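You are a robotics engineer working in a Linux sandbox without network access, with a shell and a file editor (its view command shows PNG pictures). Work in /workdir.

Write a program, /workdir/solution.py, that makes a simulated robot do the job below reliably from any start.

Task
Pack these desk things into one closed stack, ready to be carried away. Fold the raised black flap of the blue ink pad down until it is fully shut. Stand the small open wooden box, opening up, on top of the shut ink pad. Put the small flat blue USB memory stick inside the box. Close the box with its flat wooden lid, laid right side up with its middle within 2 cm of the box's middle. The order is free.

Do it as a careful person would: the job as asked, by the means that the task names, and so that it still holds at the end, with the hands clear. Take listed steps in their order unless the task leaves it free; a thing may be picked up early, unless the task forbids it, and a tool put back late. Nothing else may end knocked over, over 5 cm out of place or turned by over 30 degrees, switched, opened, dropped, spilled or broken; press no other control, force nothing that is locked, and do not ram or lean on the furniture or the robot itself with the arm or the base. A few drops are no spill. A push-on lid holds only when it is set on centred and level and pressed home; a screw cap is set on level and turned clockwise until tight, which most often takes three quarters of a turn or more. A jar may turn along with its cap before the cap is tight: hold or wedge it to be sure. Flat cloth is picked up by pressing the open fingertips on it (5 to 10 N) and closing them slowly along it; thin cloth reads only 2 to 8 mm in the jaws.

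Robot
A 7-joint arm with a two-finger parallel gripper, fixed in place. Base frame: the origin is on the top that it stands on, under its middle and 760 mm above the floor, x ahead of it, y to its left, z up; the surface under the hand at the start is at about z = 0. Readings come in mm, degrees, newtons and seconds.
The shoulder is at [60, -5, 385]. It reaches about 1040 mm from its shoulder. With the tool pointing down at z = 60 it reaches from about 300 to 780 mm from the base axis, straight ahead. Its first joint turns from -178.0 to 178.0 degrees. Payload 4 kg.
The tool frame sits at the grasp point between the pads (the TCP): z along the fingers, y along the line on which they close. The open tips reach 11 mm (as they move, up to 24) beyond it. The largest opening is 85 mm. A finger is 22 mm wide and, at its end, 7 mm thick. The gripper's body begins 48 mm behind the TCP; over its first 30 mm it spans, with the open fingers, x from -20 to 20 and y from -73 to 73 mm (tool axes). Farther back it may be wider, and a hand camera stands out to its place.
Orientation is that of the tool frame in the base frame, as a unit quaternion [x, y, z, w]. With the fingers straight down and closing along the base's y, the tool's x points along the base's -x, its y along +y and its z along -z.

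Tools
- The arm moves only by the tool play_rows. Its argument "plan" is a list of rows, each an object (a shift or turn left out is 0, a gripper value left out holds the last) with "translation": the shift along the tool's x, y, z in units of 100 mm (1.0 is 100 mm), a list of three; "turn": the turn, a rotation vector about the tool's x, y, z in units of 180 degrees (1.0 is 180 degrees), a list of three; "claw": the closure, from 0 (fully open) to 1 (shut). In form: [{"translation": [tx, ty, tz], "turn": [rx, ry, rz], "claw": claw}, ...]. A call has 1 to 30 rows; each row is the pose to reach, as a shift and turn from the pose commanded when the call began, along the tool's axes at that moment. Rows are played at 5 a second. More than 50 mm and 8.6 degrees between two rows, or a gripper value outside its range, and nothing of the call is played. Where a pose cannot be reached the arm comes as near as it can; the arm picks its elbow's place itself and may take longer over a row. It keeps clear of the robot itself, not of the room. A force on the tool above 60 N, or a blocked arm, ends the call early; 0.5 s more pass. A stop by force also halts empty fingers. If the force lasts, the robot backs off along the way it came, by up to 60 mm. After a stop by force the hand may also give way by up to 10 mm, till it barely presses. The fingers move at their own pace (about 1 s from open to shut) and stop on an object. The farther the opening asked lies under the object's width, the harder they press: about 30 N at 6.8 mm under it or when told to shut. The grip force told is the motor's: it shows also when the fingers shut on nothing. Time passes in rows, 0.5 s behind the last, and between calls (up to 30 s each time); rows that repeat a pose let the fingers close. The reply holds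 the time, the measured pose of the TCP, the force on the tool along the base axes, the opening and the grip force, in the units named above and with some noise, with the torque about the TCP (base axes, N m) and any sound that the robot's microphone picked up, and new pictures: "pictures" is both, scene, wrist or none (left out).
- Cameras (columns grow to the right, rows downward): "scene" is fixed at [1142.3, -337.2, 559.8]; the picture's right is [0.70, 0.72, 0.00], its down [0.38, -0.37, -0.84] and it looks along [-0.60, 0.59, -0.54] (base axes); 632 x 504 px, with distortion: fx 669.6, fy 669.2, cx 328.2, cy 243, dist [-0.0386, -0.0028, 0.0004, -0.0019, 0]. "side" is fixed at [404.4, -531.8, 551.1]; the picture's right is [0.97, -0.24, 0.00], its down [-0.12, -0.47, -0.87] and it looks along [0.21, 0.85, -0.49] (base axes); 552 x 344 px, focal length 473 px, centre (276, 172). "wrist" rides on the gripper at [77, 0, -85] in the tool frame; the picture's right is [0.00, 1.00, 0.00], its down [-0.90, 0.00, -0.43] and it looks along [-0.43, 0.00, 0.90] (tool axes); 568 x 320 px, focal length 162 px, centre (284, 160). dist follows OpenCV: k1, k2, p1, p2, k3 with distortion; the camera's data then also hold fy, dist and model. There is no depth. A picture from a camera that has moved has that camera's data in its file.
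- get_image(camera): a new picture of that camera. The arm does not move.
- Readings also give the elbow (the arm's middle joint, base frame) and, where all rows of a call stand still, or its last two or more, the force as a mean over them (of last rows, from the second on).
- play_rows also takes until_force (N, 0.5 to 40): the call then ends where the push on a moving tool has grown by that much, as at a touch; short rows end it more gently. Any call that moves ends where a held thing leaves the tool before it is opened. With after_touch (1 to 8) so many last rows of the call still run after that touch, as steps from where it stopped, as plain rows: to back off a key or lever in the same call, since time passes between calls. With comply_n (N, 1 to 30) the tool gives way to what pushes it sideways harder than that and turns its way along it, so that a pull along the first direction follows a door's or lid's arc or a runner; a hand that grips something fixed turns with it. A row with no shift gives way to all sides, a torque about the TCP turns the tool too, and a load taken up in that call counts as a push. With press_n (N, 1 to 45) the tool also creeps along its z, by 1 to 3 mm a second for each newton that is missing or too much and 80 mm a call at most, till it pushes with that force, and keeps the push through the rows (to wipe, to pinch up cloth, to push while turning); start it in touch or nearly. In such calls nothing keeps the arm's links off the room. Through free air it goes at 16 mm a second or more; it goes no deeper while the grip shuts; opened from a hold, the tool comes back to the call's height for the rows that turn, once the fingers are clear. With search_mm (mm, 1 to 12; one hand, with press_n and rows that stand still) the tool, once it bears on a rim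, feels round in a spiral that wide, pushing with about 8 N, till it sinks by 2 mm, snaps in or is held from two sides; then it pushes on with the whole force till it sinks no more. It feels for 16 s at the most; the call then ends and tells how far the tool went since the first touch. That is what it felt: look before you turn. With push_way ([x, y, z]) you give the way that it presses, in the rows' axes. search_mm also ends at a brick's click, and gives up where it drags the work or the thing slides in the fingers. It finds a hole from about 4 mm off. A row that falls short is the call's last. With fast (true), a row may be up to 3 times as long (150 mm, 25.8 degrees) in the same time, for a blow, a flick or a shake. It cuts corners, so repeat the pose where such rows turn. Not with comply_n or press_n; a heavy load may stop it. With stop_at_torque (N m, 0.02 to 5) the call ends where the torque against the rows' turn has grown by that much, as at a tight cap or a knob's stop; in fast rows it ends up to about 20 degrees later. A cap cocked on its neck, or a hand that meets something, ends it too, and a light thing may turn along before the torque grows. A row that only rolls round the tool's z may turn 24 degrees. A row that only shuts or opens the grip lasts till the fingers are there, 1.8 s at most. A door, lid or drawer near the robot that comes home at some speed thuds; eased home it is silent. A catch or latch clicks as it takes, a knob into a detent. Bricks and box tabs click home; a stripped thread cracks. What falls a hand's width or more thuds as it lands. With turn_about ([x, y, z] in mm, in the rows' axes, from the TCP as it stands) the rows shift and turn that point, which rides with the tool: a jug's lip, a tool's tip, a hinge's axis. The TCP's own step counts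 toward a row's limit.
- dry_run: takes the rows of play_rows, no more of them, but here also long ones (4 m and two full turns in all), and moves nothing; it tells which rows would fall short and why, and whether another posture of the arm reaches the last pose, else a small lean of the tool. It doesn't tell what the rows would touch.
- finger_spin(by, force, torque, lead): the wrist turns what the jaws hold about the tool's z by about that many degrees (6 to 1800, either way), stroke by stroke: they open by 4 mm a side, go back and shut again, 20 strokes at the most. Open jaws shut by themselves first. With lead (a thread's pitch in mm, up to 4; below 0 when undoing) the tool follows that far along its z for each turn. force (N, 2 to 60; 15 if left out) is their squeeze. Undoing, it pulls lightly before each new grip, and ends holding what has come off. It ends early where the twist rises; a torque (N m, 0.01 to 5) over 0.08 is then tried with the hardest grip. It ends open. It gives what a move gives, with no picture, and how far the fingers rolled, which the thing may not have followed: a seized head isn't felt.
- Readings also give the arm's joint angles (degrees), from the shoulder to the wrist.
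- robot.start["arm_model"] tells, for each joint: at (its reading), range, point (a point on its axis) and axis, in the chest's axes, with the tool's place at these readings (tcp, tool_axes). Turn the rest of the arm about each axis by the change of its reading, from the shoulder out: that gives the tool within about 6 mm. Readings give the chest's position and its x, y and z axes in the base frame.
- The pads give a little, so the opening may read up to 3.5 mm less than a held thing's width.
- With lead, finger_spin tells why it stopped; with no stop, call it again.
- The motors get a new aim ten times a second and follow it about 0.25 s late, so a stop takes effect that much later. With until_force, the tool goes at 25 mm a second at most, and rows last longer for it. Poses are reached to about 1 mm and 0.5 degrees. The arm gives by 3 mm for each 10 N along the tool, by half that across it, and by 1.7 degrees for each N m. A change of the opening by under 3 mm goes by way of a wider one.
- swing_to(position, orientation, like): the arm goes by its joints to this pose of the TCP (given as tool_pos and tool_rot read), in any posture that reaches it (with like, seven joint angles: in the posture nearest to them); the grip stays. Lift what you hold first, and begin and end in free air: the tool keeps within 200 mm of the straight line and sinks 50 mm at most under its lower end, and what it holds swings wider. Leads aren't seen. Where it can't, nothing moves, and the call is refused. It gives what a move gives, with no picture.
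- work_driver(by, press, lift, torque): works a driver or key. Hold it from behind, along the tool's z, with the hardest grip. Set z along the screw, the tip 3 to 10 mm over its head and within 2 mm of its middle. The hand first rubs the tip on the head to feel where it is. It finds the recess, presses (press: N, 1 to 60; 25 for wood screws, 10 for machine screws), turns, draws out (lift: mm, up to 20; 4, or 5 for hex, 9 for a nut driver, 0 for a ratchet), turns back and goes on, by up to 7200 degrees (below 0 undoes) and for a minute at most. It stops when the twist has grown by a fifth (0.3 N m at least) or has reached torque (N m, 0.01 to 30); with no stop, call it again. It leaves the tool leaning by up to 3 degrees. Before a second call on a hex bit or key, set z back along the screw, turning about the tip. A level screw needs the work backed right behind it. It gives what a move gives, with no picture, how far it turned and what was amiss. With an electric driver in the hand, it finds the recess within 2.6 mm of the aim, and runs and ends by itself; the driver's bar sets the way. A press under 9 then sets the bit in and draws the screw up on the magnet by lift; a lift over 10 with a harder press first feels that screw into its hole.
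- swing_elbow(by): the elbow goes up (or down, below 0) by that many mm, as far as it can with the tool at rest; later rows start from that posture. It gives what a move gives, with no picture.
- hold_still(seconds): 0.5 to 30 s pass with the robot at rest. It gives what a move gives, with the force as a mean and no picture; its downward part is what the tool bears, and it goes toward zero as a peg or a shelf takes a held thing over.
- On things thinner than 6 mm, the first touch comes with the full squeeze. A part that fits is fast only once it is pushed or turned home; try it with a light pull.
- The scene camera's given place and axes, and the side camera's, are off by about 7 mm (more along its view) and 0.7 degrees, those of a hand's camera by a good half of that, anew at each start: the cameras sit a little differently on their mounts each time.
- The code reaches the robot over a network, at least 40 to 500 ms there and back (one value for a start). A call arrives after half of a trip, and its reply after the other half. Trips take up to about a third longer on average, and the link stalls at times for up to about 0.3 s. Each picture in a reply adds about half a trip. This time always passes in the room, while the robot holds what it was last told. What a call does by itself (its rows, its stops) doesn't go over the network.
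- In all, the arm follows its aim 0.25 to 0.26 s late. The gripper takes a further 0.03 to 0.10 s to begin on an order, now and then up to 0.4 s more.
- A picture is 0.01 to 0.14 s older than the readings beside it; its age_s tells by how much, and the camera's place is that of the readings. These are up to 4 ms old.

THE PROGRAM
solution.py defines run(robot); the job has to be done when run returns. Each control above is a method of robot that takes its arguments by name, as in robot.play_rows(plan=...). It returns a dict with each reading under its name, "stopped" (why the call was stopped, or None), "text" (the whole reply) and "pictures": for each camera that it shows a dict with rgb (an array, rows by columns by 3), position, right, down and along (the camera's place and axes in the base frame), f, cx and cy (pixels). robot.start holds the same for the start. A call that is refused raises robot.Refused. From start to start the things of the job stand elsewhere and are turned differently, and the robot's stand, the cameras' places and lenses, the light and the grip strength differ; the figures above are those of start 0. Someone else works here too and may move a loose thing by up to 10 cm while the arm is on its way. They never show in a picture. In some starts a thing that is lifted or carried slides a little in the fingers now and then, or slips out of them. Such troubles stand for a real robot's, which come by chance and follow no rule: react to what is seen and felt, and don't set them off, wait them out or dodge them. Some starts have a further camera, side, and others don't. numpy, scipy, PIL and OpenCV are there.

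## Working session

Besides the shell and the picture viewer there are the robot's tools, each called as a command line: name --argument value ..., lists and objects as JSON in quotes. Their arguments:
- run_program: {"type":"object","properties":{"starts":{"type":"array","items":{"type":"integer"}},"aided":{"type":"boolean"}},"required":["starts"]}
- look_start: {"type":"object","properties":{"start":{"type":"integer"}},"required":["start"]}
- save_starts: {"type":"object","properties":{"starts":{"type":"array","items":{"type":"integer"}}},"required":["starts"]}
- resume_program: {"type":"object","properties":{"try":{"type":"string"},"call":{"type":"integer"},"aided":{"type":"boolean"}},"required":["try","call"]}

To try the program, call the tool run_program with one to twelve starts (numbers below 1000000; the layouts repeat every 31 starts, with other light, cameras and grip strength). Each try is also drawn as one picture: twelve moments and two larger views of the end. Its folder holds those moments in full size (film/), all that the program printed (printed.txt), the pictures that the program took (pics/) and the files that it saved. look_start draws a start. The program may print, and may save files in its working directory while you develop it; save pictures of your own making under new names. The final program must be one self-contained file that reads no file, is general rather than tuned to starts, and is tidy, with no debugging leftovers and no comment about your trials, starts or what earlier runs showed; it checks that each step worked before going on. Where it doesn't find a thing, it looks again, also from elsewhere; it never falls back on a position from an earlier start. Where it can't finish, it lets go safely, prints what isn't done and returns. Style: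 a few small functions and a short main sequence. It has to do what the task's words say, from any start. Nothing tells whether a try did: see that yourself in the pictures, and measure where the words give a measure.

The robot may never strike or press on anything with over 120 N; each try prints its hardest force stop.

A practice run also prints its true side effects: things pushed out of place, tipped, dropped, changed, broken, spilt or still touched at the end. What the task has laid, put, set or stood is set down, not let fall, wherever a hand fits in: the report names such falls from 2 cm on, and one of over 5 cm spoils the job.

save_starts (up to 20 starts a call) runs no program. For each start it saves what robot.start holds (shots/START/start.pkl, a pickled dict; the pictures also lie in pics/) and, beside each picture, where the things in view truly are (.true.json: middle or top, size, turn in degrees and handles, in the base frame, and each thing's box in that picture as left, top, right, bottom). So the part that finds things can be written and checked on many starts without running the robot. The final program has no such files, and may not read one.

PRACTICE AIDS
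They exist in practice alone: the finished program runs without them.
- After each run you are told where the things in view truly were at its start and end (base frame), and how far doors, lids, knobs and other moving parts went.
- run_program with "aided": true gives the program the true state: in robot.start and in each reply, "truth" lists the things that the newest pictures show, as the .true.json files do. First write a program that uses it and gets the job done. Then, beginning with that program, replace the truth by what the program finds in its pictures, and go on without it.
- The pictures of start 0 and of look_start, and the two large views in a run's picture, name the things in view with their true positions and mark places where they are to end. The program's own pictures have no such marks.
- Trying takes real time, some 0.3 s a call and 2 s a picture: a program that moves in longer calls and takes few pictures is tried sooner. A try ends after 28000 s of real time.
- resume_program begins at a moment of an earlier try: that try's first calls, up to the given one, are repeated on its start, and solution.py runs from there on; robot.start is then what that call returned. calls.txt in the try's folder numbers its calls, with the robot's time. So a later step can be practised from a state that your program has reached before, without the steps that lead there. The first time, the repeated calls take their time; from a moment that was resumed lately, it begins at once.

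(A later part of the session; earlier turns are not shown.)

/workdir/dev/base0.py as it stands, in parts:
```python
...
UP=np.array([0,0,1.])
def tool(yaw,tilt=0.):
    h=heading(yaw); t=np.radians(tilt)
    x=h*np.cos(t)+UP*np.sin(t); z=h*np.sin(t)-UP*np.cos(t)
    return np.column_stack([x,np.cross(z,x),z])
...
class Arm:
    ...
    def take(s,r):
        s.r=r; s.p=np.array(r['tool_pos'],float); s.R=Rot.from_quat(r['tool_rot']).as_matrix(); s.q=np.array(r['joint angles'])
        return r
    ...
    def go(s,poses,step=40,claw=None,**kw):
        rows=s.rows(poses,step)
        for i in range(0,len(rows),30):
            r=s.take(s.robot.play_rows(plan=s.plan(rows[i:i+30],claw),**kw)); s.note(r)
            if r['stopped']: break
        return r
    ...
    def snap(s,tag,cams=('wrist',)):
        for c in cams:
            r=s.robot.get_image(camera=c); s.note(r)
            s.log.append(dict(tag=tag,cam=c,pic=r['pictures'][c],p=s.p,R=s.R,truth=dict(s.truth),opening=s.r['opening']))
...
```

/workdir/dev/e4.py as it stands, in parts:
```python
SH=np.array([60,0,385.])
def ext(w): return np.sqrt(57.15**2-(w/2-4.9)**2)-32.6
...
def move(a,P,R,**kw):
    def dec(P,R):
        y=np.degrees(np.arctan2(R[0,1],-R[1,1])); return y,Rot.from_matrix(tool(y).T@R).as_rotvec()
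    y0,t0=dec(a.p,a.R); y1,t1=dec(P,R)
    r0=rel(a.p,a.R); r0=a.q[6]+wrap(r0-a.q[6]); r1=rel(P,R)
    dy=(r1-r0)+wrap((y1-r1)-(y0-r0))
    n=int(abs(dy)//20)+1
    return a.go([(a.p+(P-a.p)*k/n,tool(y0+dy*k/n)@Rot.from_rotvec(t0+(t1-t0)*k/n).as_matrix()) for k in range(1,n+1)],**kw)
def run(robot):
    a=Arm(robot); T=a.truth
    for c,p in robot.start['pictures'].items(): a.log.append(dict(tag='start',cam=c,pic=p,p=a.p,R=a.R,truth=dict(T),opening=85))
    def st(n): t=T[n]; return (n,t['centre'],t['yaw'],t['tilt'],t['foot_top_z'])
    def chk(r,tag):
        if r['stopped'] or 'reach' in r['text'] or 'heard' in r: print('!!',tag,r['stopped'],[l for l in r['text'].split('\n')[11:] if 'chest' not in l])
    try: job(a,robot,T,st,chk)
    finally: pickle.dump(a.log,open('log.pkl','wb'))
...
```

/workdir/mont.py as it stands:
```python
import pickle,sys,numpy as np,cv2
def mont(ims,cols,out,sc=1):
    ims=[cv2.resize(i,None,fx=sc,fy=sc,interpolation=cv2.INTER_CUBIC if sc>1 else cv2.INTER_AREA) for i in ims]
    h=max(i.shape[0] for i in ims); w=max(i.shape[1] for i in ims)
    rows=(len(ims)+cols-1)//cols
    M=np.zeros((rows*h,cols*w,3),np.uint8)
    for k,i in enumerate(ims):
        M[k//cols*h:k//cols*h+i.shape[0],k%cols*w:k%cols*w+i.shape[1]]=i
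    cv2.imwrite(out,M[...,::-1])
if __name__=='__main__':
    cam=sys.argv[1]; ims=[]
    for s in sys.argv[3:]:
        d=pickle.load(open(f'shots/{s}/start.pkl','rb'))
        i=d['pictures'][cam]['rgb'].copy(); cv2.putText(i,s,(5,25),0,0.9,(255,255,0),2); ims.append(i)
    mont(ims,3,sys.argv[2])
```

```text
!! over stopped in row 3: the held thing left the tool; the commanded pose is now the measured one ['hardest press of base, trunk or arm so far: 58 N', 'stops so far: 3', 'stopped in row 3: the held thing left the tool; the commanded pose is now the measured one']
   ('wooden lid', [618.0, 185.0, -28.0], -126.0, 20, [-42.0, -13.0]) ('wooden card box', [680.0, 154.0, -12.0], 54.0, 0, [-24.0, 0.0])
DROPPED ('wooden lid', [617.0, 185.0, -28.0], -126.0, 20, [-42.0, -13.0])
wooden lid cost 0.0 0 0 rel 35 reach 594
!! at stopped in row 2: the force on the tool changed by as much as was asked; the commanded pose now lies on the row's line, as far along as the tool got ['hardest press of base, trunk or arm so far: 58 N', 'stops so far: 3', "stopped in row 2: the force on the tool changed by as much as was asked; the commanded pose now lies on the row's line, as far along as the tool got"]
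  err [-2.4  1.5 16.9]
  grip 52.5 0.1
   ('wooden lid', [612.0, 189.0, -30.0], -126.0, 14, [-41.0, -19.0])
   ('wooden lid', [612.0, 189.0, -30.0], -126.0, 14, [-41.0, -19.0]) ('wooden card box', [704.0, 138.0, -11.0], 55.0, 1, [-24.0, 1.0])
   ('wooden lid', [612.0, 189.0, -30.0], -126.0, 14, [-41.0, -19.0]) ('wooden card box', [704.0, 138.0, -11.0], 55.0, 1, [-24.0, 1.0])
  down [-0.5  0.6  4.4]
   ('wooden lid', [612.0, 189.0, -30.0], -126.0, 14, [-41.0, -19.0]) ('wooden card box', [705.0, 138.0, -11.0], 55.0, 1, [-24.0, 1.0])

start 20: the program ran to its end; ended at 105 s after 99 calls; force stops 0; side effects: none; picture: runs/007_start20/film.png
truly, at the start (base frame, mm): ink pad lid middle [626.0, 189.0, 1.0], turned to 110.1 degrees (shut 0.0, open 180.0); wooden card box middle [539.0, 166.0, -28.0], turned -131.0 degrees; ink pad middle [677.0, 210.0, -33.0], turned 112.0 degrees; blue memory stick middle [480.0, 308.0, -35.0], turned 180.0 degrees; wooden lid middle [782.0, 348.0, -36.0], turned 180.0 degrees; sponge middle [240.0, 175.0, -24.0]; microfibre cloth middle [523.0, -69.0, -37.0]; cordless desk lamp middle [310.0, -101.0, 188.0], turned 180.0 degrees; lid middle [630.0, -180.0, 170.0], turned 180.0 degrees; spray bottle trigger middle [695.0, -137.0, 140.0], turned to -0.0 degrees (shut 0.0, open 20.0); water bottle middle [630.0, -180.0, 67.0], turned 180.0 degrees; desk lamp switch middle [263.0, -173.0, -18.0], slid to -0.0 (shut 0.0, open 2.0)
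truly, at the end (base frame, mm): ink pad lid middle [678.0, 210.0, -26.0], turned to -0.0 degrees (shut 0.0, open 180.0); wooden card box middle [679.0, 209.0, -12.0], turned 112.0 degrees; ink pad middle [678.0, 210.0, -33.0], turned 112.0 degrees; blue memory stick middle [679.0, 209.0, -15.0], turned 22.0 degrees; wooden lid middle [679.0, 208.0, 1.0], turned 112.0 degrees; battery pack middle [790.0, 0.0, -12.0], turned 180.0 degrees; keyboard middle [970.0, 165.0, -27.0], turned -179.0 degrees; battery pack middle [800.0, -70.0, -12.0], turned -170.0 degrees; microfibre cloth middle [523.0, -69.0, -37.0]; battery charger middle [880.0, -50.0, -23.0], turned 180.0 degrees; spray bottle trigger middle [695.0, -137.0, 140.0], turned to -0.0 degrees (shut 0.0, open 20.0); spray bottle middle [725.0, -145.0, 72.0], turned -15.0 degrees; water bottle middle [630.0, -180.0, 67.0], turned 180.0 degrees; lid middle [630.0, -180.0, 170.0], turned 180.0 degrees; sponge middle [240.0, 175.0, -24.0]
truly, parts that move: ink pad lid turns from 0 (shut) to 180 (open) degrees: 110.1 at the start, -0 to 110.1 on the way, -0 at the end; spray bottle trigger turns from 0 (shut) to 20 (open) degrees: -0 at the start, -0 to -0 on the way, -0 at the end; desk lamp switch slides from 0 (shut) to 2 (open) mm: -0 at the start, -0 to -0 on the way, -0 at the end; backup key slides from 0 (shut) to 2 (open) mm: -0 at the start, -0 to -0 on the way, -0 at the end
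.0, -33.0], 112.0, 0, [-40.0, -27.0])
wooden card box cost 0.2 0 0 rel 29 reach 514
  err [ 0.4 -1.  -0.5]
  grip 62.1 21.0
   ('wooden card box', [539.0, 166.0, 2.0], -131.0, 0, [-11.0, 14.0])
   ('wooden card box', [583.0, 220.0, 1.0], 112.0, 0, [-11.0, 14.0]) ('ink pad', [678.0, 210.0, -33.0], 112.0, 0, [-40.0, -27.0])
   ('wooden card box', [677.0, 209.0, 1.0], 112.0, 0, [-11.0, 14.0]) ('ink pad', [678.0, 210.0, -33.0], 112.0, 0, [-40.0, -27.0])
  down [ 0.5 -0.2 -0.2]
   ('wooden card box', [679.0, 209.0, -12.0], 112.0, 0, [-24.0, 0.0]) ('ink pad', [678.0, 210.0, -33.0], 112.0, 0, [-40.0, -27.0])
blue memory stick cost 0.2 0 0 rel 53 reach 528
  err [-0.1  0.   0.1]
  grip 19.2 21.5
   ('blue memory stick', [480.0, 308.0, 13.0], -180.0, 90, [8.0, 18.0])
!! beside stopped in row 20: the held thing left the tool; the commanded pose is now the measured one ['hardest press of base, trunk or arm so far: 62 N', 'stops so far: 2', 'stopped in row 20: the held thing left the tool; the commanded pose is now the measured one']
   ('blue memory stick', [521.0, 250.0, -35.0], 72.0, 90, [-40.0, -30.0]) ('wooden card box', [679.0, 209.0, -12.0], 112.0, 0, [-24.0, 0.0])
DROPPED ('blue memory stick', [521.0, 250.0, -35.0], 72.0, 90, [-40.0, -30.0])
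blue memory stick cost 0.2 0 0 rel -46 reach 532
  err [0.3 0.3 0. ]
  grip 18.4 20.2
   ('blue memory stick', [521.0, 250.0, 12.0], 72.0, 90, [7.0, 17.0])
   ('blue memory stick', [585.0, 221.0, 13.0], 22.0, 90, [8.0, 17.0]) ('wooden card box', [679.0, 209.0, -12.0], 112.0, 0, [-24.0, 0.0])
   ('blue memory stick', [678.0, 209.0, 12.0], 22.0, 90, [8.0, 17.0]) ('wooden card box', [679.0, 209.0, -12.0], 112.0, 0, [-24.0, 0.0])
  down [ 0.2  0.3 -0.2]
   ('blue memory stick', [679.0, 210.0, -15.0], 22.0, 90, [-20.0, -10.0]) ('wooden card box', [679.0, 209.0, -12.0], 112.0, 0, [-24.0, 0.0])
wooden lid cost 0.9 20 0 rel -29 reach 710
  err [ 0.2 -1.2 -0.3]
  grip 62.0 21.3
   ('wooden lid', [783.0, 348.0, 10.0], -180.0, 0, [6.0, 14.0])
!! beside None ['hardest press of base, trunk or arm so far: 62 N', 'stops so far: 2']
   ('wooden lid', [745.0, 289.0, 11.0], 121.0, 1, [6.0, 16.0]) ('wooden card box', [679.0, 209.0, -12.0], 112.0, 0, [-24.0, 0.0])
   ('wooden lid', [679.0, 209.0, 11.0], 112.0, 0, [7.0, 15.0]) ('wooden card box', [679.0, 209.0, -12.0], 112.0, 0, [-24.0, 0.0])
  down [-0.1 -0.5  0.5]
   ('wooden lid', [679.0, 208.0, 1.0], 112.0, 0, [-3.0, 5.0]) ('wooden card box', [679.0, 209.0, -12.0], 112.0, 0, [-24.0, 0.0])

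start 22: the program ran to its end; ended at 188 s after 179 calls; force stops 0; side effects: ink pad was pushed out of place; picture: runs/007_start22/film.png
truly, at the start (base frame, mm): ink pad lid middle [584.0, 266.0, 1.0], turned to 110.1 degrees (shut 0.0, open 180.0); wooden card box middle [359.0, 150.0, -28.0], turned -87.0 degrees; ink pad middle [635.0, 285.0, -33.0], turned 111.0 degrees; blue memory stick middle [480.0, 308.0, -35.0], turned 180.0 degrees; wooden lid middle [659.0, 404.0, -36.0], turned 180.0 degrees; lid middle [630.0, -180.0, 170.0], turned 180.0 degrees; spray bottle trigger middle [695.0, -137.0, 140.0], turned to -0.0 degrees (shut 0.0, open 20.0); microfibre cloth middle [523.0, -69.0, -37.0]; water bottle middle [630.0, -180.0, 67.0], turned 180.0 degrees; cordless desk lamp middle [310.0, -101.0, 188.0], turned 180.0 degrees; desk mains plug middle [520.0, -288.0, 130.0], turned 180.0 degrees; spray bottle middle [725.0, -145.0, 72.0], turned -15.0 degrees; battery pack middle [790.0, 0.0, -12.0], turned 180.0 degrees; desk mains cord middle [483.0, -237.0, -27.0]; sponge middle [240.0, 175.0, -24.0]; battery pack middle [800.0, -70.0, -12.0], turned -170.0 degrees
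truly, at the end (base frame, mm): ink pad lid middle [655.0, 341.0, -26.0], turned to -0.0 degrees (shut 0.0, open 180.0); wooden card box middle [653.0, 319.0, -12.0], turned -66.0 degrees; ink pad middle [655.0, 341.0, -33.0], turned 118.0 degrees; blue memory stick middle [658.0, 322.0, -15.0], turned -157.0 degrees; wooden lid middle [664.0, 435.0, -36.0], turned -177.0 degrees; keyboard middle [970.0, 165.0, -27.0], turned -179.0 degrees; battery pack middle [790.0, 0.0, -12.0], turned 180.0 degrees; battery pack middle [800.0, -70.0, -12.0], turned -170.0 degrees; battery charger middle [880.0, -50.0, -23.0], turned 180.0 degrees
truly, parts that move: ink pad lid turns from 0 (shut) to 180 (open) degrees: 110.1 at the start, -0 to 110.1 on the way, -0 at the end; spray bottle trigger turns from 0 (shut) to 20 (open) degrees: -0 at the start, -0 to -0 on the way, -0 at the end; desk lamp switch slides from 0 (shut) to 2 (open) mm: -0 at the start, -0 to -0 on the way, -0 at the end
ops so far: 16', 'stopped in row 16: the arm was blocked (upper arm on something outside); the commanded pose is now the measured one']
   ('wooden lid', [660.0, 412.0, -36.0], -179.0, 0, [-40.0, -32.0]) ('wooden card box', [649.0, 296.0, -12.0], -67.0, 0, [-24.0, 0.0])
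DROPPED ('wooden lid', [660.0, 412.0, -36.0], -179.0, 0, [-40.0, -32.0])
wooden lid cost 0.3 5 0 rel -34 reach 710
!! at stopped in row 3: the force on the tool changed by as much as was asked; the commanded pose now lies on the row's line, as far along as the tool got ['hardest press of base, trunk or arm so far: 70 N', 'stops so far: 16', "stopped in row 3: the force on the tool changed by as much as was asked; the commanded pose now lies on the row's line, as far along as the tool got"]
  err [1.2 1.5 9.8]
  grip 53.2 1.5
   ('wooden lid', [662.0, 424.0, -36.0], -179.0, 0, [-40.0, -32.0])
!! beside stopped in row 16: the arm was blocked (upper arm on something outside); the commanded pose is now the measured one ['the upper arm leant on something, up to 53 N', 'hardest press of base, trunk or arm so far: 70 N', 'stops so far: 17', 'stopped in row 16: the arm was blocked (upper arm on something outside); the commanded pose is now the measured one']
   ('wooden lid', [662.0, 424.0, -36.0], -179.0, 0, [-40.0, -32.0]) ('wooden card box', [651.0, 307.0, -12.0], -66.0, 0, [-24.0, 0.0])
DROPPED ('wooden lid', [662.0, 424.0, -36.0], -179.0, 0, [-40.0, -32.0])
wooden lid cost 0.4 10 0 rel -36 reach 696
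!! at stopped in row 2: the force on the tool changed by as much as was asked; the commanded pose now lies on the row's line, as far along as the tool got ['hardest press of base, trunk or arm so far: 70 N', 'stops so far: 17', "stopped in row 2: the force on the tool changed by as much as was asked; the commanded pose now lies on the row's line, as far along as the tool got"]
  err [-0.   1.3  9.4]
  grip 53.3 2.3
   ('wooden lid', [664.0, 435.0, -36.0], -177.0, 0, [-40.0, -32.0])
!! beside stopped in row 15: the arm was blocked (upper arm on something outside); the commanded pose is now the measured one ['hardest press of base, trunk or arm so far: 70 N', 'stops so far: 18', 'stopped in row 15: the arm was blocked (upper arm on something outside); the commanded pose is now the measured one']
   ('wooden lid', [664.0, 435.0, -36.0], -177.0, 0, [-40.0, -32.0]) ('wooden card box', [653.0, 319.0, -12.0], -66.0, 0, [-24.0, 0.0])
DROPPED ('wooden lid', [664.0, 435.0, -36.0], -177.0, 0, [-40.0, -32.0])

start 24: the program ran to its end; ended at 90 s after 83 calls; force stops 0; side effects: none; picture: runs/007_start24/film.png
truly, at the start (base frame, mm): ink pad lid middle [477.0, 131.0, 41.0], turned to 110.1 degrees (shut 0.0, open 180.0); wooden card box middle [617.0, 246.0, 12.0], turned -111.0 degrees; ink pad middle [423.0, 123.0, 7.0], turned -82.0 degrees; blue memory stick middle [620.0, 92.0, 5.0], turned 0.0 degrees; wooden lid middle [540.0, 92.0, 4.0], turned 0.0 degrees; sponge middle [860.0, 225.0, 16.0]
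truly, at the end (base frame, mm): ink pad lid middle [422.0, 123.0, 14.0], turned to -0.0 degrees (shut 0.0, open 180.0); wooden card box middle [422.0, 123.0, 28.0], turned -82.0 degrees; ink pad middle [422.0, 123.0, 7.0], turned -82.0 degrees; blue memory stick middle [422.0, 122.0, 25.0], turned 8.0 degrees; wooden lid middle [423.0, 123.0, 41.0], turned 98.0 degrees; battery pack middle [310.0, 400.0, 28.0], turned 0.0 degrees; keyboard middle [130.0, 235.0, 13.0], turned 1.0 degrees; battery pack middle [300.0, 470.0, 28.0], turned 10.0 degrees; microfibre cloth middle [577.0, 469.0, 3.0]; orange memory stick middle [120.0, 358.0, 5.0], turned 20.0 degrees; battery charger middle [220.0, 450.0, 17.0], turned 0.0 degrees; spray bottle trigger middle [405.0, 537.0, 180.0], turned to -0.0 degrees (shut 0.0, open 20.0); spray bottle middle [375.0, 545.0, 112.0], turned 165.0 degrees
truly, parts that move: ink pad lid turns from 0 (shut) to 180 (open) degrees: 110.1 at the start, -0 to 110.1 on the way, -0 at the end; spray bottle trigger turns from 0 (shut) to 20 (open) degrees: -0 at the start, -0 to -0 on the way, -0 at the end; desk lamp switch slides from 0 (shut) to 2 (open) mm: -0 at the start, -0 to -0 on the way, -0 at the end
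high t 6.5 p [551.4 138.5 458.9] F [-0.1, 0.2, -0.6] open 85.1 0.1 q [  4  30 -22  59  10  93  93] elbow [266.4, 10.2, 751.8] None
surveyed t 20.2 p [551.  138.4 170.9] F [-0.1, -0.3, 0.0] open 85.1 0.0 q [  36   46   20   88    0   52 -106] elbow [307.5, 176.2, 674.8] None
press 39.6 0 0 thud
-0.0 ('ink pad', [422.0, 123.0, 7.0], -82.0, 0, [0.0, 13.0])
wooden card box cost 0.2 0 0 rel 45 reach 610
  err [ 1.1 -1.1  0.9]
  grip 62.2 18.5
   ('wooden card box', [619.0, 246.0, 41.0], -111.0, 0, [29.0, 54.0])
   ('wooden card box', [512.0, 91.0, 43.0], -82.0, 0, [30.0, 55.0]) ('ink pad', [422.0, 123.0, 7.0], -82.0, 0, [0.0, 13.0])
   ('wooden card box', [423.0, 124.0, 41.0], -82.0, 0, [29.0, 54.0]) ('ink pad', [422.0, 123.0, 7.0], -82.0, 0, [0.0, 13.0])
  down [-0.6 -0.5  1. ]
   ('wooden card box', [422.0, 123.0, 28.0], -82.0, 0, [16.0, 40.0]) ('ink pad', [422.0, 123.0, 7.0], -82.0, 0, [0.0, 13.0])
blue memory stick cost 0.3 0 0 rel 80 reach 569
  err [-0.1  0.2 -0.1]
  grip 18.8 19.3
   ('blue memory stick', [621.0, 91.0, 51.0], 0.0, 90, [46.0, 56.0])
   ('blue memory stick', [511.0, 88.0, 53.0], 8.0, 90, [49.0, 58.0]) ('wooden card box', [422.0, 123.0, 28.0], -82.0, 0, [16.0, 40.0])
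   ('blue memory stick', [422.0, 122.0, 50.0], 8.0, 90, [45.0, 55.0]) ('wooden card box', [422.0, 123.0, 28.0], -82.0, 0, [16.0, 40.0])
  down [0.  0.  0.2]
   ('blue memory stick', [422.0, 122.0, 25.0], 8.0, 90, [20.0, 30.0]) ('wooden card box', [422.0, 123.0, 28.0], -82.0, 0, [16.0, 40.0])
wooden lid cost 0.1 0 0 rel -10 reach 491
  err [-0.3  0.9  0.1]
  grip 61.9 19.2
   ('wooden lid', [540.0, 92.0, 51.0], 0.0, 1, [46.0, 55.0])
   ('wooden lid', [512.0, 90.0, 50.0], 98.0, 0, [46.0, 55.0]) ('wooden card box', [422.0, 123.0, 28.0], -82.0, 0, [16.0, 40.0])
   ('wooden lid', [421.0, 122.0, 50.0], 98.0, 0, [45.0, 54.0]) ('wooden card box', [422.0, 123.0, 28.0], -82.0, 0, [16.0, 40.0])
  down [1.1 0.3 1.3]
   ('wooden lid', [423.0, 123.0, 41.0], 98.0, 0, [37.0, 45.0]) ('wooden card box', [422.0, 123.0, 28.0], -82.0, 0, [16.0, 40.0])

start 27: the program ran to its end; ended at 112 s after 91 calls; force stops 0; side effects: none; picture: runs/007_start27/film.png
truly, at the start (base frame, mm): ink pad lid middle [624.0, 149.0, 41.0], turned to 110.1 degrees (shut 0.0, open 180.0); wooden card box middle [648.0, 342.0, 12.0], turned -93.0 degrees; ink pad middle [651.0, 197.0, 7.0], turned 151.0 degrees; blue memory stick middle [620.0, 92.0, 5.0], turned 0.0 degrees; wooden lid middle [371.0, 119.0, 4.0], turned 0.0 degrees; sponge middle [860.0, 225.0, 16.0]; battery pack middle [310.0, 400.0, 28.0], turned 0.0 degrees
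truly, at the end (base frame, mm): ink pad lid middle [651.0, 198.0, 14.0], turned to -0.0 degrees (shut 0.0, open 180.0); wooden card box middle [652.0, 197.0, 28.0], turned 151.0 degrees; ink pad middle [651.0, 198.0, 7.0], turned 151.0 degrees; blue memory stick middle [652.0, 197.0, 25.0], turned -119.0 degrees; wooden lid middle [652.0, 197.0, 41.0], turned -29.0 degrees; sponge middle [860.0, 225.0, 16.0]; microfibre cloth middle [577.0, 469.0, 3.0]; cordless desk lamp middle [790.0, 501.0, 228.0], turned 0.0 degrees; battery pack middle [310.0, 400.0, 28.0], turned 0.0 degrees; water bottle middle [470.0, 580.0, 107.0], turned 0.0 degrees; spray bottle trigger middle [405.0, 537.0, 180.0], turned to -0.0 degrees (shut 0.0, open 20.0); lid middle [470.0, 580.0, 210.0], turned 0.0 degrees
truly, parts that move: ink pad lid turns from 0 (shut) to 180 (open) degrees: 110.1 at the start, -0 to 110.1 on the way, -0 at the end; spray bottle trigger turns from 0 (shut) to 20 (open) degrees: -0 at the start, -0 to -0 on the way, -0 at the end
high t 5.5 p [547.7 179.8 460. ] F [0.2, 0.0, 0.1] open 85.1 0.1 q [  5  32 -31  57  16  95  89] elbow [284.5, 12.6, 743.5] None
surveyed t 19.8 p [572.7 187.4 170.8] F [0.1, -0.6, -0.4] open 85.1 0.1 q [  39   50   20   80   -1   57 -105] elbow [315.6, 196.6, 655.8] None
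press 39.8 0 0 thud
-0.0 ('ink pad', [651.0, 197.0, 7.0], 151.0, 0, [0.0, 13.0])
wooden card box cost 0.1 0 0 rel 56 reach 682
  err [-0.2  0.3  0.1]
  grip 62.2 24.1
   ('wooden card box', [648.0, 341.0, 41.0], -93.0, 0, [29.0, 53.0])
   ('wooden card box', [653.0, 294.0, 42.0], 151.0, 0, [30.0, 54.0]) ('ink pad', [651.0, 197.0, 7.0], 151.0, 0, [0.0, 13.0])
   ('wooden card box', [651.0, 197.0, 42.0], 151.0, 0, [30.0, 54.0]) ('ink pad', [651.0, 197.0, 7.0], 151.0, 0, [0.0, 13.0])
  down [ 1.  -0.2  0.2]
   ('wooden card box', [652.0, 197.0, 28.0], 151.0, 0, [16.0, 40.0]) ('ink pad', [651.0, 197.0, 7.0], 151.0, 0, [0.0, 13.0])
blue memory stick cost 0.2 0 0 rel 80 reach 569
  err [-0.2  0.1 -1.2]
  grip 18.9 24.0
   ('blue memory stick', [620.0, 91.0, 52.0], 0.0, 90, [47.0, 57.0])
   ('blue memory stick', [570.0, 145.0, 54.0], -119.0, 90, [49.0, 59.0]) ('wooden card box', [652.0, 197.0, 28.0], 151.0, 0, [16.0, 40.0])
   ('blue memory stick', [651.0, 196.0, 51.0], -119.0, 90, [46.0, 56.0]) ('wooden card box', [652.0, 197.0, 28.0], 151.0, 0, [16.0, 40.0])
  down [ 0.6 -0.2 -0.5]
   ('blue memory stick', [652.0, 197.0, 25.0], -119.0, 90, [20.0, 30.0]) ('wooden card box', [652.0, 197.0, 28.0], 151.0, 0, [16.0, 40.0])
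wooden lid cost 0.0 0 0 rel -20 reach 337
  err [-0.3  0.8 -0.6]
MOVED at grasp [371.0, 119.0, 4.0] 0.0 ('wooden lid', [446.0, 70.0, 4.0], 2.0, 0, [0.0, 8.0])
wooden lid cost 0.0 0 0 rel -8 reach 396
  err [0.  0.6 0.2]
  grip 62.1 25.8
   ('wooden lid', [446.0, 71.0, 51.0], 2.0, 1, [46.0, 55.0])
   ('wooden lid', [572.0, 144.0, 51.0], -29.0, 0, [47.0, 56.0]) ('wooden card box', [652.0, 197.0, 28.0], 151.0, 0, [16.0, 40.0])
   ('wooden lid', [652.0, 197.0, 50.0], -29.0, 1, [45.0, 54.0]) ('wooden card box', [652.0, 197.0, 28.0], 151.0, 0, [16.0, 40.0])
  down [-0.2 -0.5  0.8]
   ('wooden lid', [652.0, 197.0, 41.0], -29.0, 0, [37.0, 45.0]) ('wooden card box', [652.0, 197.0, 28.0], 151.0, 0, [16.0, 40.0])
```

```bash
cd /workdir
head -c 600 runs/007_start6/calls.txt; grep -n "blocked\|leant" runs/007_start{6,12,20,22}/printed.txt | cut -c1-260 | head -8; python3 - <<'E'
import cv2,glob
from mont import mont
fs=sorted(glob.glob('runs/007_start22/film/*')); print(fs)
f6=sorted(glob.glob('runs/007_start6/film/*'))
mont([cv2.imread(f)[...,::-1] for f in (f6[3],f6[4],fs[4],fs[7])],4,'v/a.png',0.7)
E
```

```text
1 1.6 s play_rows
2 4.1 s play_rows
3 5.3 s swing_elbow
4 5.5 s get_image
5 7.6 s play_rows
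6 7.8 s get_image
7 10.9 s play_rows
8 11.0 s get_image
9 13.6 s play_rows
10 13.7 s get_image
11 16.9 s play_rows
12 17.0 s get_image
13 18.8 s swing_elbow
14 25.6 s play_rows
15 25.7 s get_image
16 27.1 s play_rows
17 27.2 s get_image
18 28.3 s play_rows
19 30.1 s play_rows
20 33.1 s play_rows
21 34.3 s play_rows
22 34.5 s get_image
23 34.7 s get_image
24 38.9 s play_rows
25 39.1 s get_image
26 39.3 s get_image
27 40.3 s play_rows
28 41.1 s play_rows
29 42.6 s play_rows
30 42.7 s get_image
31 44.3 s pruns/007_start6/printed.txt:3:!! arc stopped in row 2: the arm was blocked (upper arm on something outside); the commanded pose is now the measured one ['hardest press of base, trunk or arm so far: 70 N', 'stops so far: 1', 'stopped in row 2: the arm was block
runs/007_start12/printed.txt:1:!! rise stopped in row 3: the arm was blocked (forearm on something outside); the commanded pose is now the measured one ['hardest press of base, trunk or arm so far: 58 N', 'stops so far: 1', 'stopped in row 3: the arm was block
runs/007_start12/printed.txt:2:!! over stopped in row 2: the arm was blocked; the commanded pose is now the measured one ['hardest press of base, trunk or arm so far: 58 N', 'stops so far: 2', 'stopped in row 2: the arm was blocked; the commanded pose is now t
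runs/007_start12/printed.txt:4:!! survey stopped in row 3: the arm was blocked; the commanded pose is now the measured one ['hardest press of base, trunk or arm so far: 58 N', 'stops so far: 3', 'stopped in row 3: the arm was blocked; the commanded pose is now
runs/007_start20/printed.txt:3:!! arc stopped in row 12: the arm was blocked (upper arm on something outside); the commanded pose is now the measured one ['hardest press of base, trunk or arm so far: 58 N', 'stops so far: 1', 'stopped in row 12: the arm was bl
runs/007_start22/printed.txt:10:!! over stopped in row 3: the arm was blocked (upper arm on something outside); the commanded pose is now the measured one ['hardest press of base, trunk or arm so far: 60 N', 'stops so far: 1', 'stopped in row 3: the arm was bl
runs/007_start22/printed.txt:14:!! near stopped in row 2: the arm was blocked (upper arm on something outside); the commanded pose is now the measured one ['hardest press of base, trunk or arm so far: 66 N', 'stops so far: 2', 'stopped in row 2: the arm was bl
runs/007_start22/printed.txt:15:!! at stopped in row 3: the arm was blocked (upper arm on something outside); the commanded pose is now the measured one ['hardest press of base, trunk or arm so far: 70 N', 'stops so far: 4', 'stopped in row 3: the arm was bloc
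['runs/007_start22/film/00_0s.png', 'runs/007_start22/film/01_23s.png', 'runs/007_start22/film/02_38s.png', 'runs/007_start22/film/03_53s.png', 'runs/007_start22/film/04_70s.png', 'runs/007_start22/film/05_83s.png', 'runs/007_start22/film/06_98s.png', 'runs/007_start22/film/07_114s.png', 'runs/007_start22/film/08_135s.png', 'runs/007_start22/film/09_153s.png', 'runs/007_start22/film/10_171s.png', 'runs/007_start22/film/11_188s.png']
```

View /workdir/v/a.png

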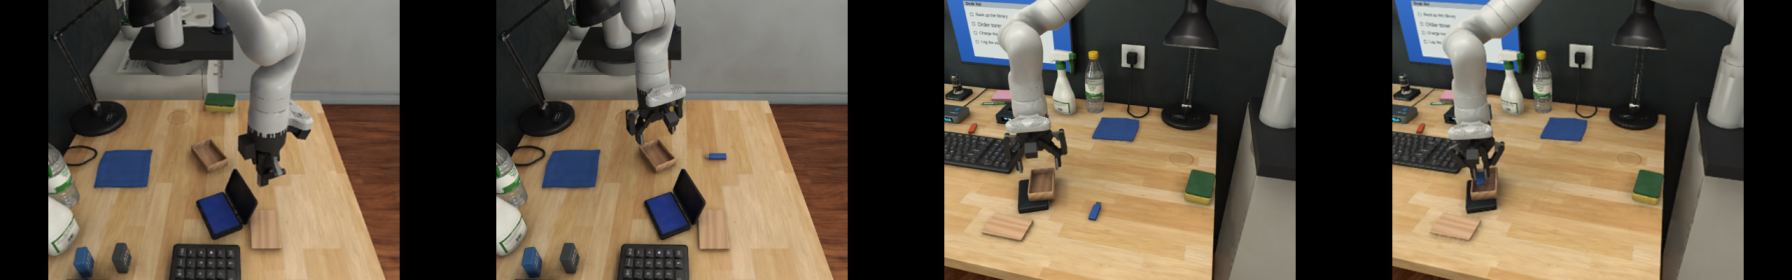

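```bash
cd /workdir; python3 - <<'E'
s=open('dev/e4.py').read(); s=s[:s.index('def run(robot)')]
s+='''
def swivel(a):
    W=a.p-309.5*a.R[:,2]-SH; E=np.array(a.r['elbow'])-SH; u=W/np.linalg.norm(W); l=np.cross(UP,u); l/=np.linalg.norm(l); v=np.cross(u,l)
    return round(float(np.degrees(np.arctan2(E@l,E@v))),1)
def run(robot):
    a=Arm(robot); P=np.array([620,150,150.]); az=15
    def S(t): print(t,swivel(a),a.q.round().astype(int),a.r['time_s'])
    S('start')
    move(a,P,tool(az+90)); S('90')
    for k in range(2): a.take(robot.swing_elbow(by=300)); S('up')
    a.go([(P-UP*80,a.R)]); S('down'); a.go([(P,a.R)]); S('back')
    for r in (45,0,-45,-90): move(a,P,tool(az+r)); S(r)
    for k in range(2): a.take(robot.swing_elbow(by=300)); S('up')
    a.take(robot.swing_elbow(by=-20)); S('dn20'); a.take(robot.swing_elbow(by=20)); S('up20')
    a.go([(P-UP*80,a.R)]); S('down'); a.go([(P+[100,0,0],a.R)]); S('out'); a.go([(P,a.R)]); S('back')
    for r in (0,90): move(a,P,tool(az+r)); S(r)
    for P,y,p in [((560,120,380),90,70),((560,120,380),90,100),((720,120,330),70,100),((600,300,250),20,80)]:
        move(a,np.array(P,float),tool(y,p+15)); a.snap('room')
    pickle.dump(a.log,open('log.pkl','wb'))
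'''
open('dev/e5.py','w').write(s)
E
cat dev/base0.py dev/e5.py > solution.py
```

```text
(no output)
```

run_program --starts '[5]'

```text
start 5: the program ran to its end; ended at 49 s after 26 calls; force stops 0; side effects: none; picture: runs/008_start5/film.png
truly, at the start (base frame, mm): ink pad lid middle [493.0, 85.0, 41.0], turned to 110.1 degrees (shut 0.0, open 180.0); wooden card box middle [618.0, 278.0, 12.0], turned 155.0 degrees; ink pad middle [438.0, 82.0, 7.0], turned -86.0 degrees; blue memory stick middle [620.0, 92.0, 5.0], turned 0.0 degrees; wooden lid middle [387.0, -29.0, 4.0], turned 0.0 degrees
truly, at the end (base frame, mm): ink pad lid middle [493.0, 85.0, 41.0], turned to 110.1 degrees (shut 0.0, open 180.0); wooden card box middle [618.0, 278.0, 12.0], turned 155.0 degrees; ink pad middle [438.0, 82.0, 7.0], turned -86.0 degrees; blue memory stick middle [620.0, 92.0, 5.0], turned 0.0 degrees; wooden lid middle [387.0, -29.0, 4.0], turned 0.0 degrees; microfibre cloth middle [577.0, 469.0, 3.0]; sponge middle [860.0, 225.0, 16.0]; cordless desk lamp middle [790.0, 501.0, 228.0], turned 0.0 degrees; water bottle middle [470.0, 580.0, 107.0], turned 0.0 degrees; battery pack middle [310.0, 400.0, 28.0], turned 0.0 degrees; spray bottle middle [375.0, 545.0, 112.0], turned 165.0 degrees; desk mains plug middle [580.0, 688.0, 170.0], turned 0.0 degrees; desk lamp switch middle [837.0, 573.0, 22.0], slid to -0.0 (shut 0.0, open 2.0); desk mains cord middle [617.0, 637.0, 13.0]; battery pack middle [300.0, 470.0, 28.0], turned 10.0 degrees
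truly, parts that move: ink pad lid turns from 0 (shut) to 180 (open) degrees: 110.1 at the start, 110.1 to 110.1 on the way, 110.1 at the end; spray bottle trigger turns from 0 (shut) to 20 (open) degrees: -0 at the start, -0 to -0 on the way, -0 at the end; desk lamp switch slides from 0 (shut) to 2 (open) mm: -0 at the start, -0 to -0 on the way, -0 at the end
start -32.1 [-23  36 -54  90  30  69 143] 0.0
90 -22.0 [  2  55 -25  74  24  57  74] 3.1
up -4.5 [13 52 -4 75  4 54 88] 4.9
up -4.5 [13 52 -4 75  4 54 88] 6.0
down -5.7 [13 59 -4 76  5 45 87] 7.3
back -4.0 [13 51 -3 75  3 53 88] 8.9
45 4.1 [19 51  8 76 -7 53 50] 10.8
0 13.5 [ 25  52  19  76 -18  54  13] 12.8
-45 22.2 [ 30  53  29  77 -28  57 -25] 14.7
-90 31.6 [ 35  56  40  76 -38  62 -64] 16.6
up 13.1 [ 25  52  19  76 -18  55 -78] 18.4
up 3.5 [ 18  51   6  75  -6  54 -86] 19.8
dn20 23.0 [ 31  54  31  76 -29  58 -70] 21.7
up20 7.4 [ 21  52  12  75 -11  54 -82] 23.4
down 7.6 [ 20  59  11  76 -12  46 -81] 24.7
out 9.1 [ 17  65  12  44 -12  72 -83] 26.2
back 7.8 [ 21  52  12  76 -12  54 -82] 27.8
0 -9.9 [  9  52 -10  75  10  54  -6] 31.5
90 -28.7 [ -1  56 -33  75  32  58  68] 35.2
```

```bash
cd /workdir; python3 - <<'E'
import pickle,glob
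from mont import mont
L=pickle.load(open(sorted(glob.glob('runs/*_start5/log.pkl'))[-1],'rb'))
mont([l['pic']['rgb'] for l in L],2,'v/a.png',1.3)
for l in L: print(l['pic']['position'],l['pic']['along'])
E
```

```text
[558.5  41.4 464.5] [ 0.0024  0.8626 -0.5059]
[559.9  11.7 412.9] [ 0.0014  1.     -0.0079]
[683.6  19.  362.8] [ 0.3376  0.9413 -0.0077]
[537.3 220.1 328. ] [ 0.8345  0.4692 -0.2888]
```

View /workdir/v/a.png

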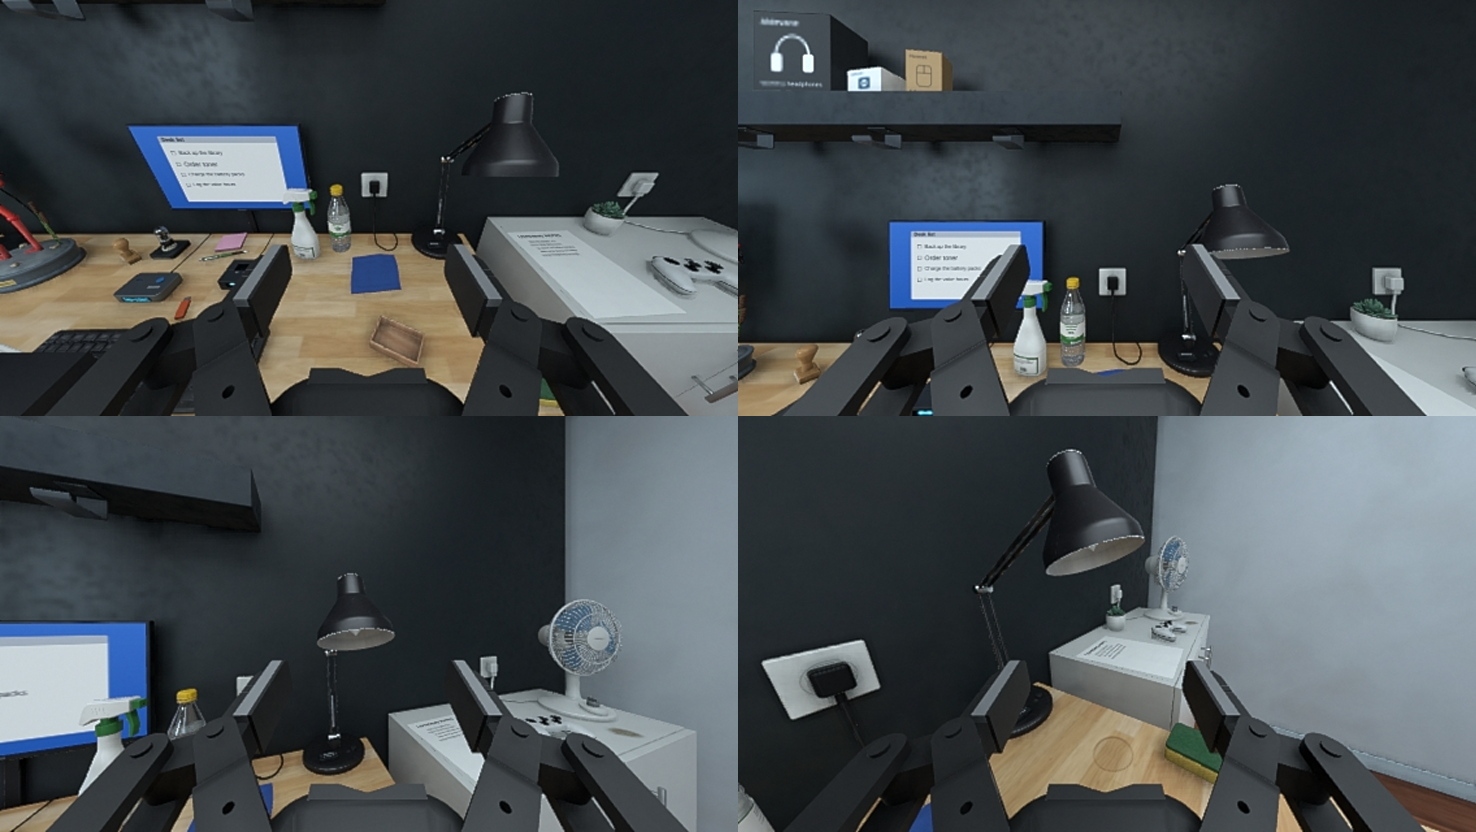

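```bash
cd /workdir; python3 - <<'E'
import pickle,glob,numpy as np
np.set_printoptions(precision=0,suppress=True)
L=pickle.load(open(sorted(glob.glob('runs/*_start5/log.pkl'))[-1],'rb'))
O=[(0,0),(738,0),(0,416),(738,416)]
def tri(obs):
    A=np.zeros((3,3));b=np.zeros(3)
    for i,u,v in obs:
        c=L[i]['pic']; u=(u-O[i][0])/1.3; v=(v-O[i][1])/1.3
        d=c['along']+c['right']*(u-c['cx'])/c['f']+c['down']*(v-c['cy'])/c['f']; d/=np.linalg.norm(d)
        M=np.eye(3)-np.outer(d,d); A+=M; b+=M@c['position']
    return np.linalg.solve(A,b)
print('top',tri([(0,515,94),(1,1228,186),(2,349,574),(3,1067,456)]))
print('neck',tri([(0,513,122),(2,350,596),(3,1074,487)]))
print('rim',tri([(0,511,173),(1,1246,250),(2,356,637),(3,1095,553)]))
print('shelf',tri([(1,1121,124),(2,259,507)]))
print('lamp elbow',tri([(0,446,160),(2,331,651),(3,982,588)]))
import json
for s in range(40):
    d=pickle.load(open(f'shots/{s}/start.pkl','rb'))
    p=np.array(d['tool_pos']); print(s,int(np.hypot(p[0],p[1])),int(np.degrees(np.arctan2(p[1],p[0]))),int(p[2]),end=' | ')
E
```

```text
top [786. 413. 453.]
neck [785. 402. 414.]
rim [794. 376. 337.]
shelf [602. 614. 652.]
lamp elbow [786. 646. 276.]
0 571 20 269 | 1 550 31 265 | 2 543 84 249 | 3 545 45 303 | 4 543 37 259 | 5 521 8 310 | 6 442 11 289 | 7 544 32 294 | 8 507 39 235 | 9 448 41 304 | 10 543 -19 321 | 11 576 -13 276 | 12 543 -22 210 | 13 531 57 292 | 14 432 33 324 | 15 543 -9 253 | 16 551 55 297 | 17 568 30 310 | 18 543 8 305 | 19 554 26 290 | 20 464 19 229 | 21 486 46 222 | 22 512 5 305 | 23 444 25 271 | 24 562 5 295 | 25 543 28 345 | 26 434 92 268 | 27 543 12 299 | 28 543 -11 265 | 29 462 28 309 | 30 538 -5 243 | 31 494 37 334 | 32 445 31 238 | 33 460 67 307 | 34 494 49 251 | 35 468 24 268 | 36 438 47 338 | 37 534 -5 269 | 38 543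 0 319 | 39 500 -24 345 | 
```

```bash
cd /workdir
python3 - <<'E'
import pickle,cv2
from mont import mont
ims=[]
for s,tags in [(0,['hover wooden card box','at wooden card box','beside wooden card box']),(3,['over wooden card box','at blue memory stick','beside blue memory stick']),(7,['after blue memory stick','hover wooden lid','at wooden lid']),(10,['beside wooden lid','over wooden lid','after wooden lid'])]:
    L=pickle.load(open(f'runs/007_start{s}/log.pkl','rb'))
    for t in tags:
        l=[l for l in L if l['tag']==t and l['cam']=='wrist'][-1]; ims.append(l['pic']['rgb'][:260,84:484])
mont(ims,3,'v/a.png',1.5)
E
```

```text
(no output)
```

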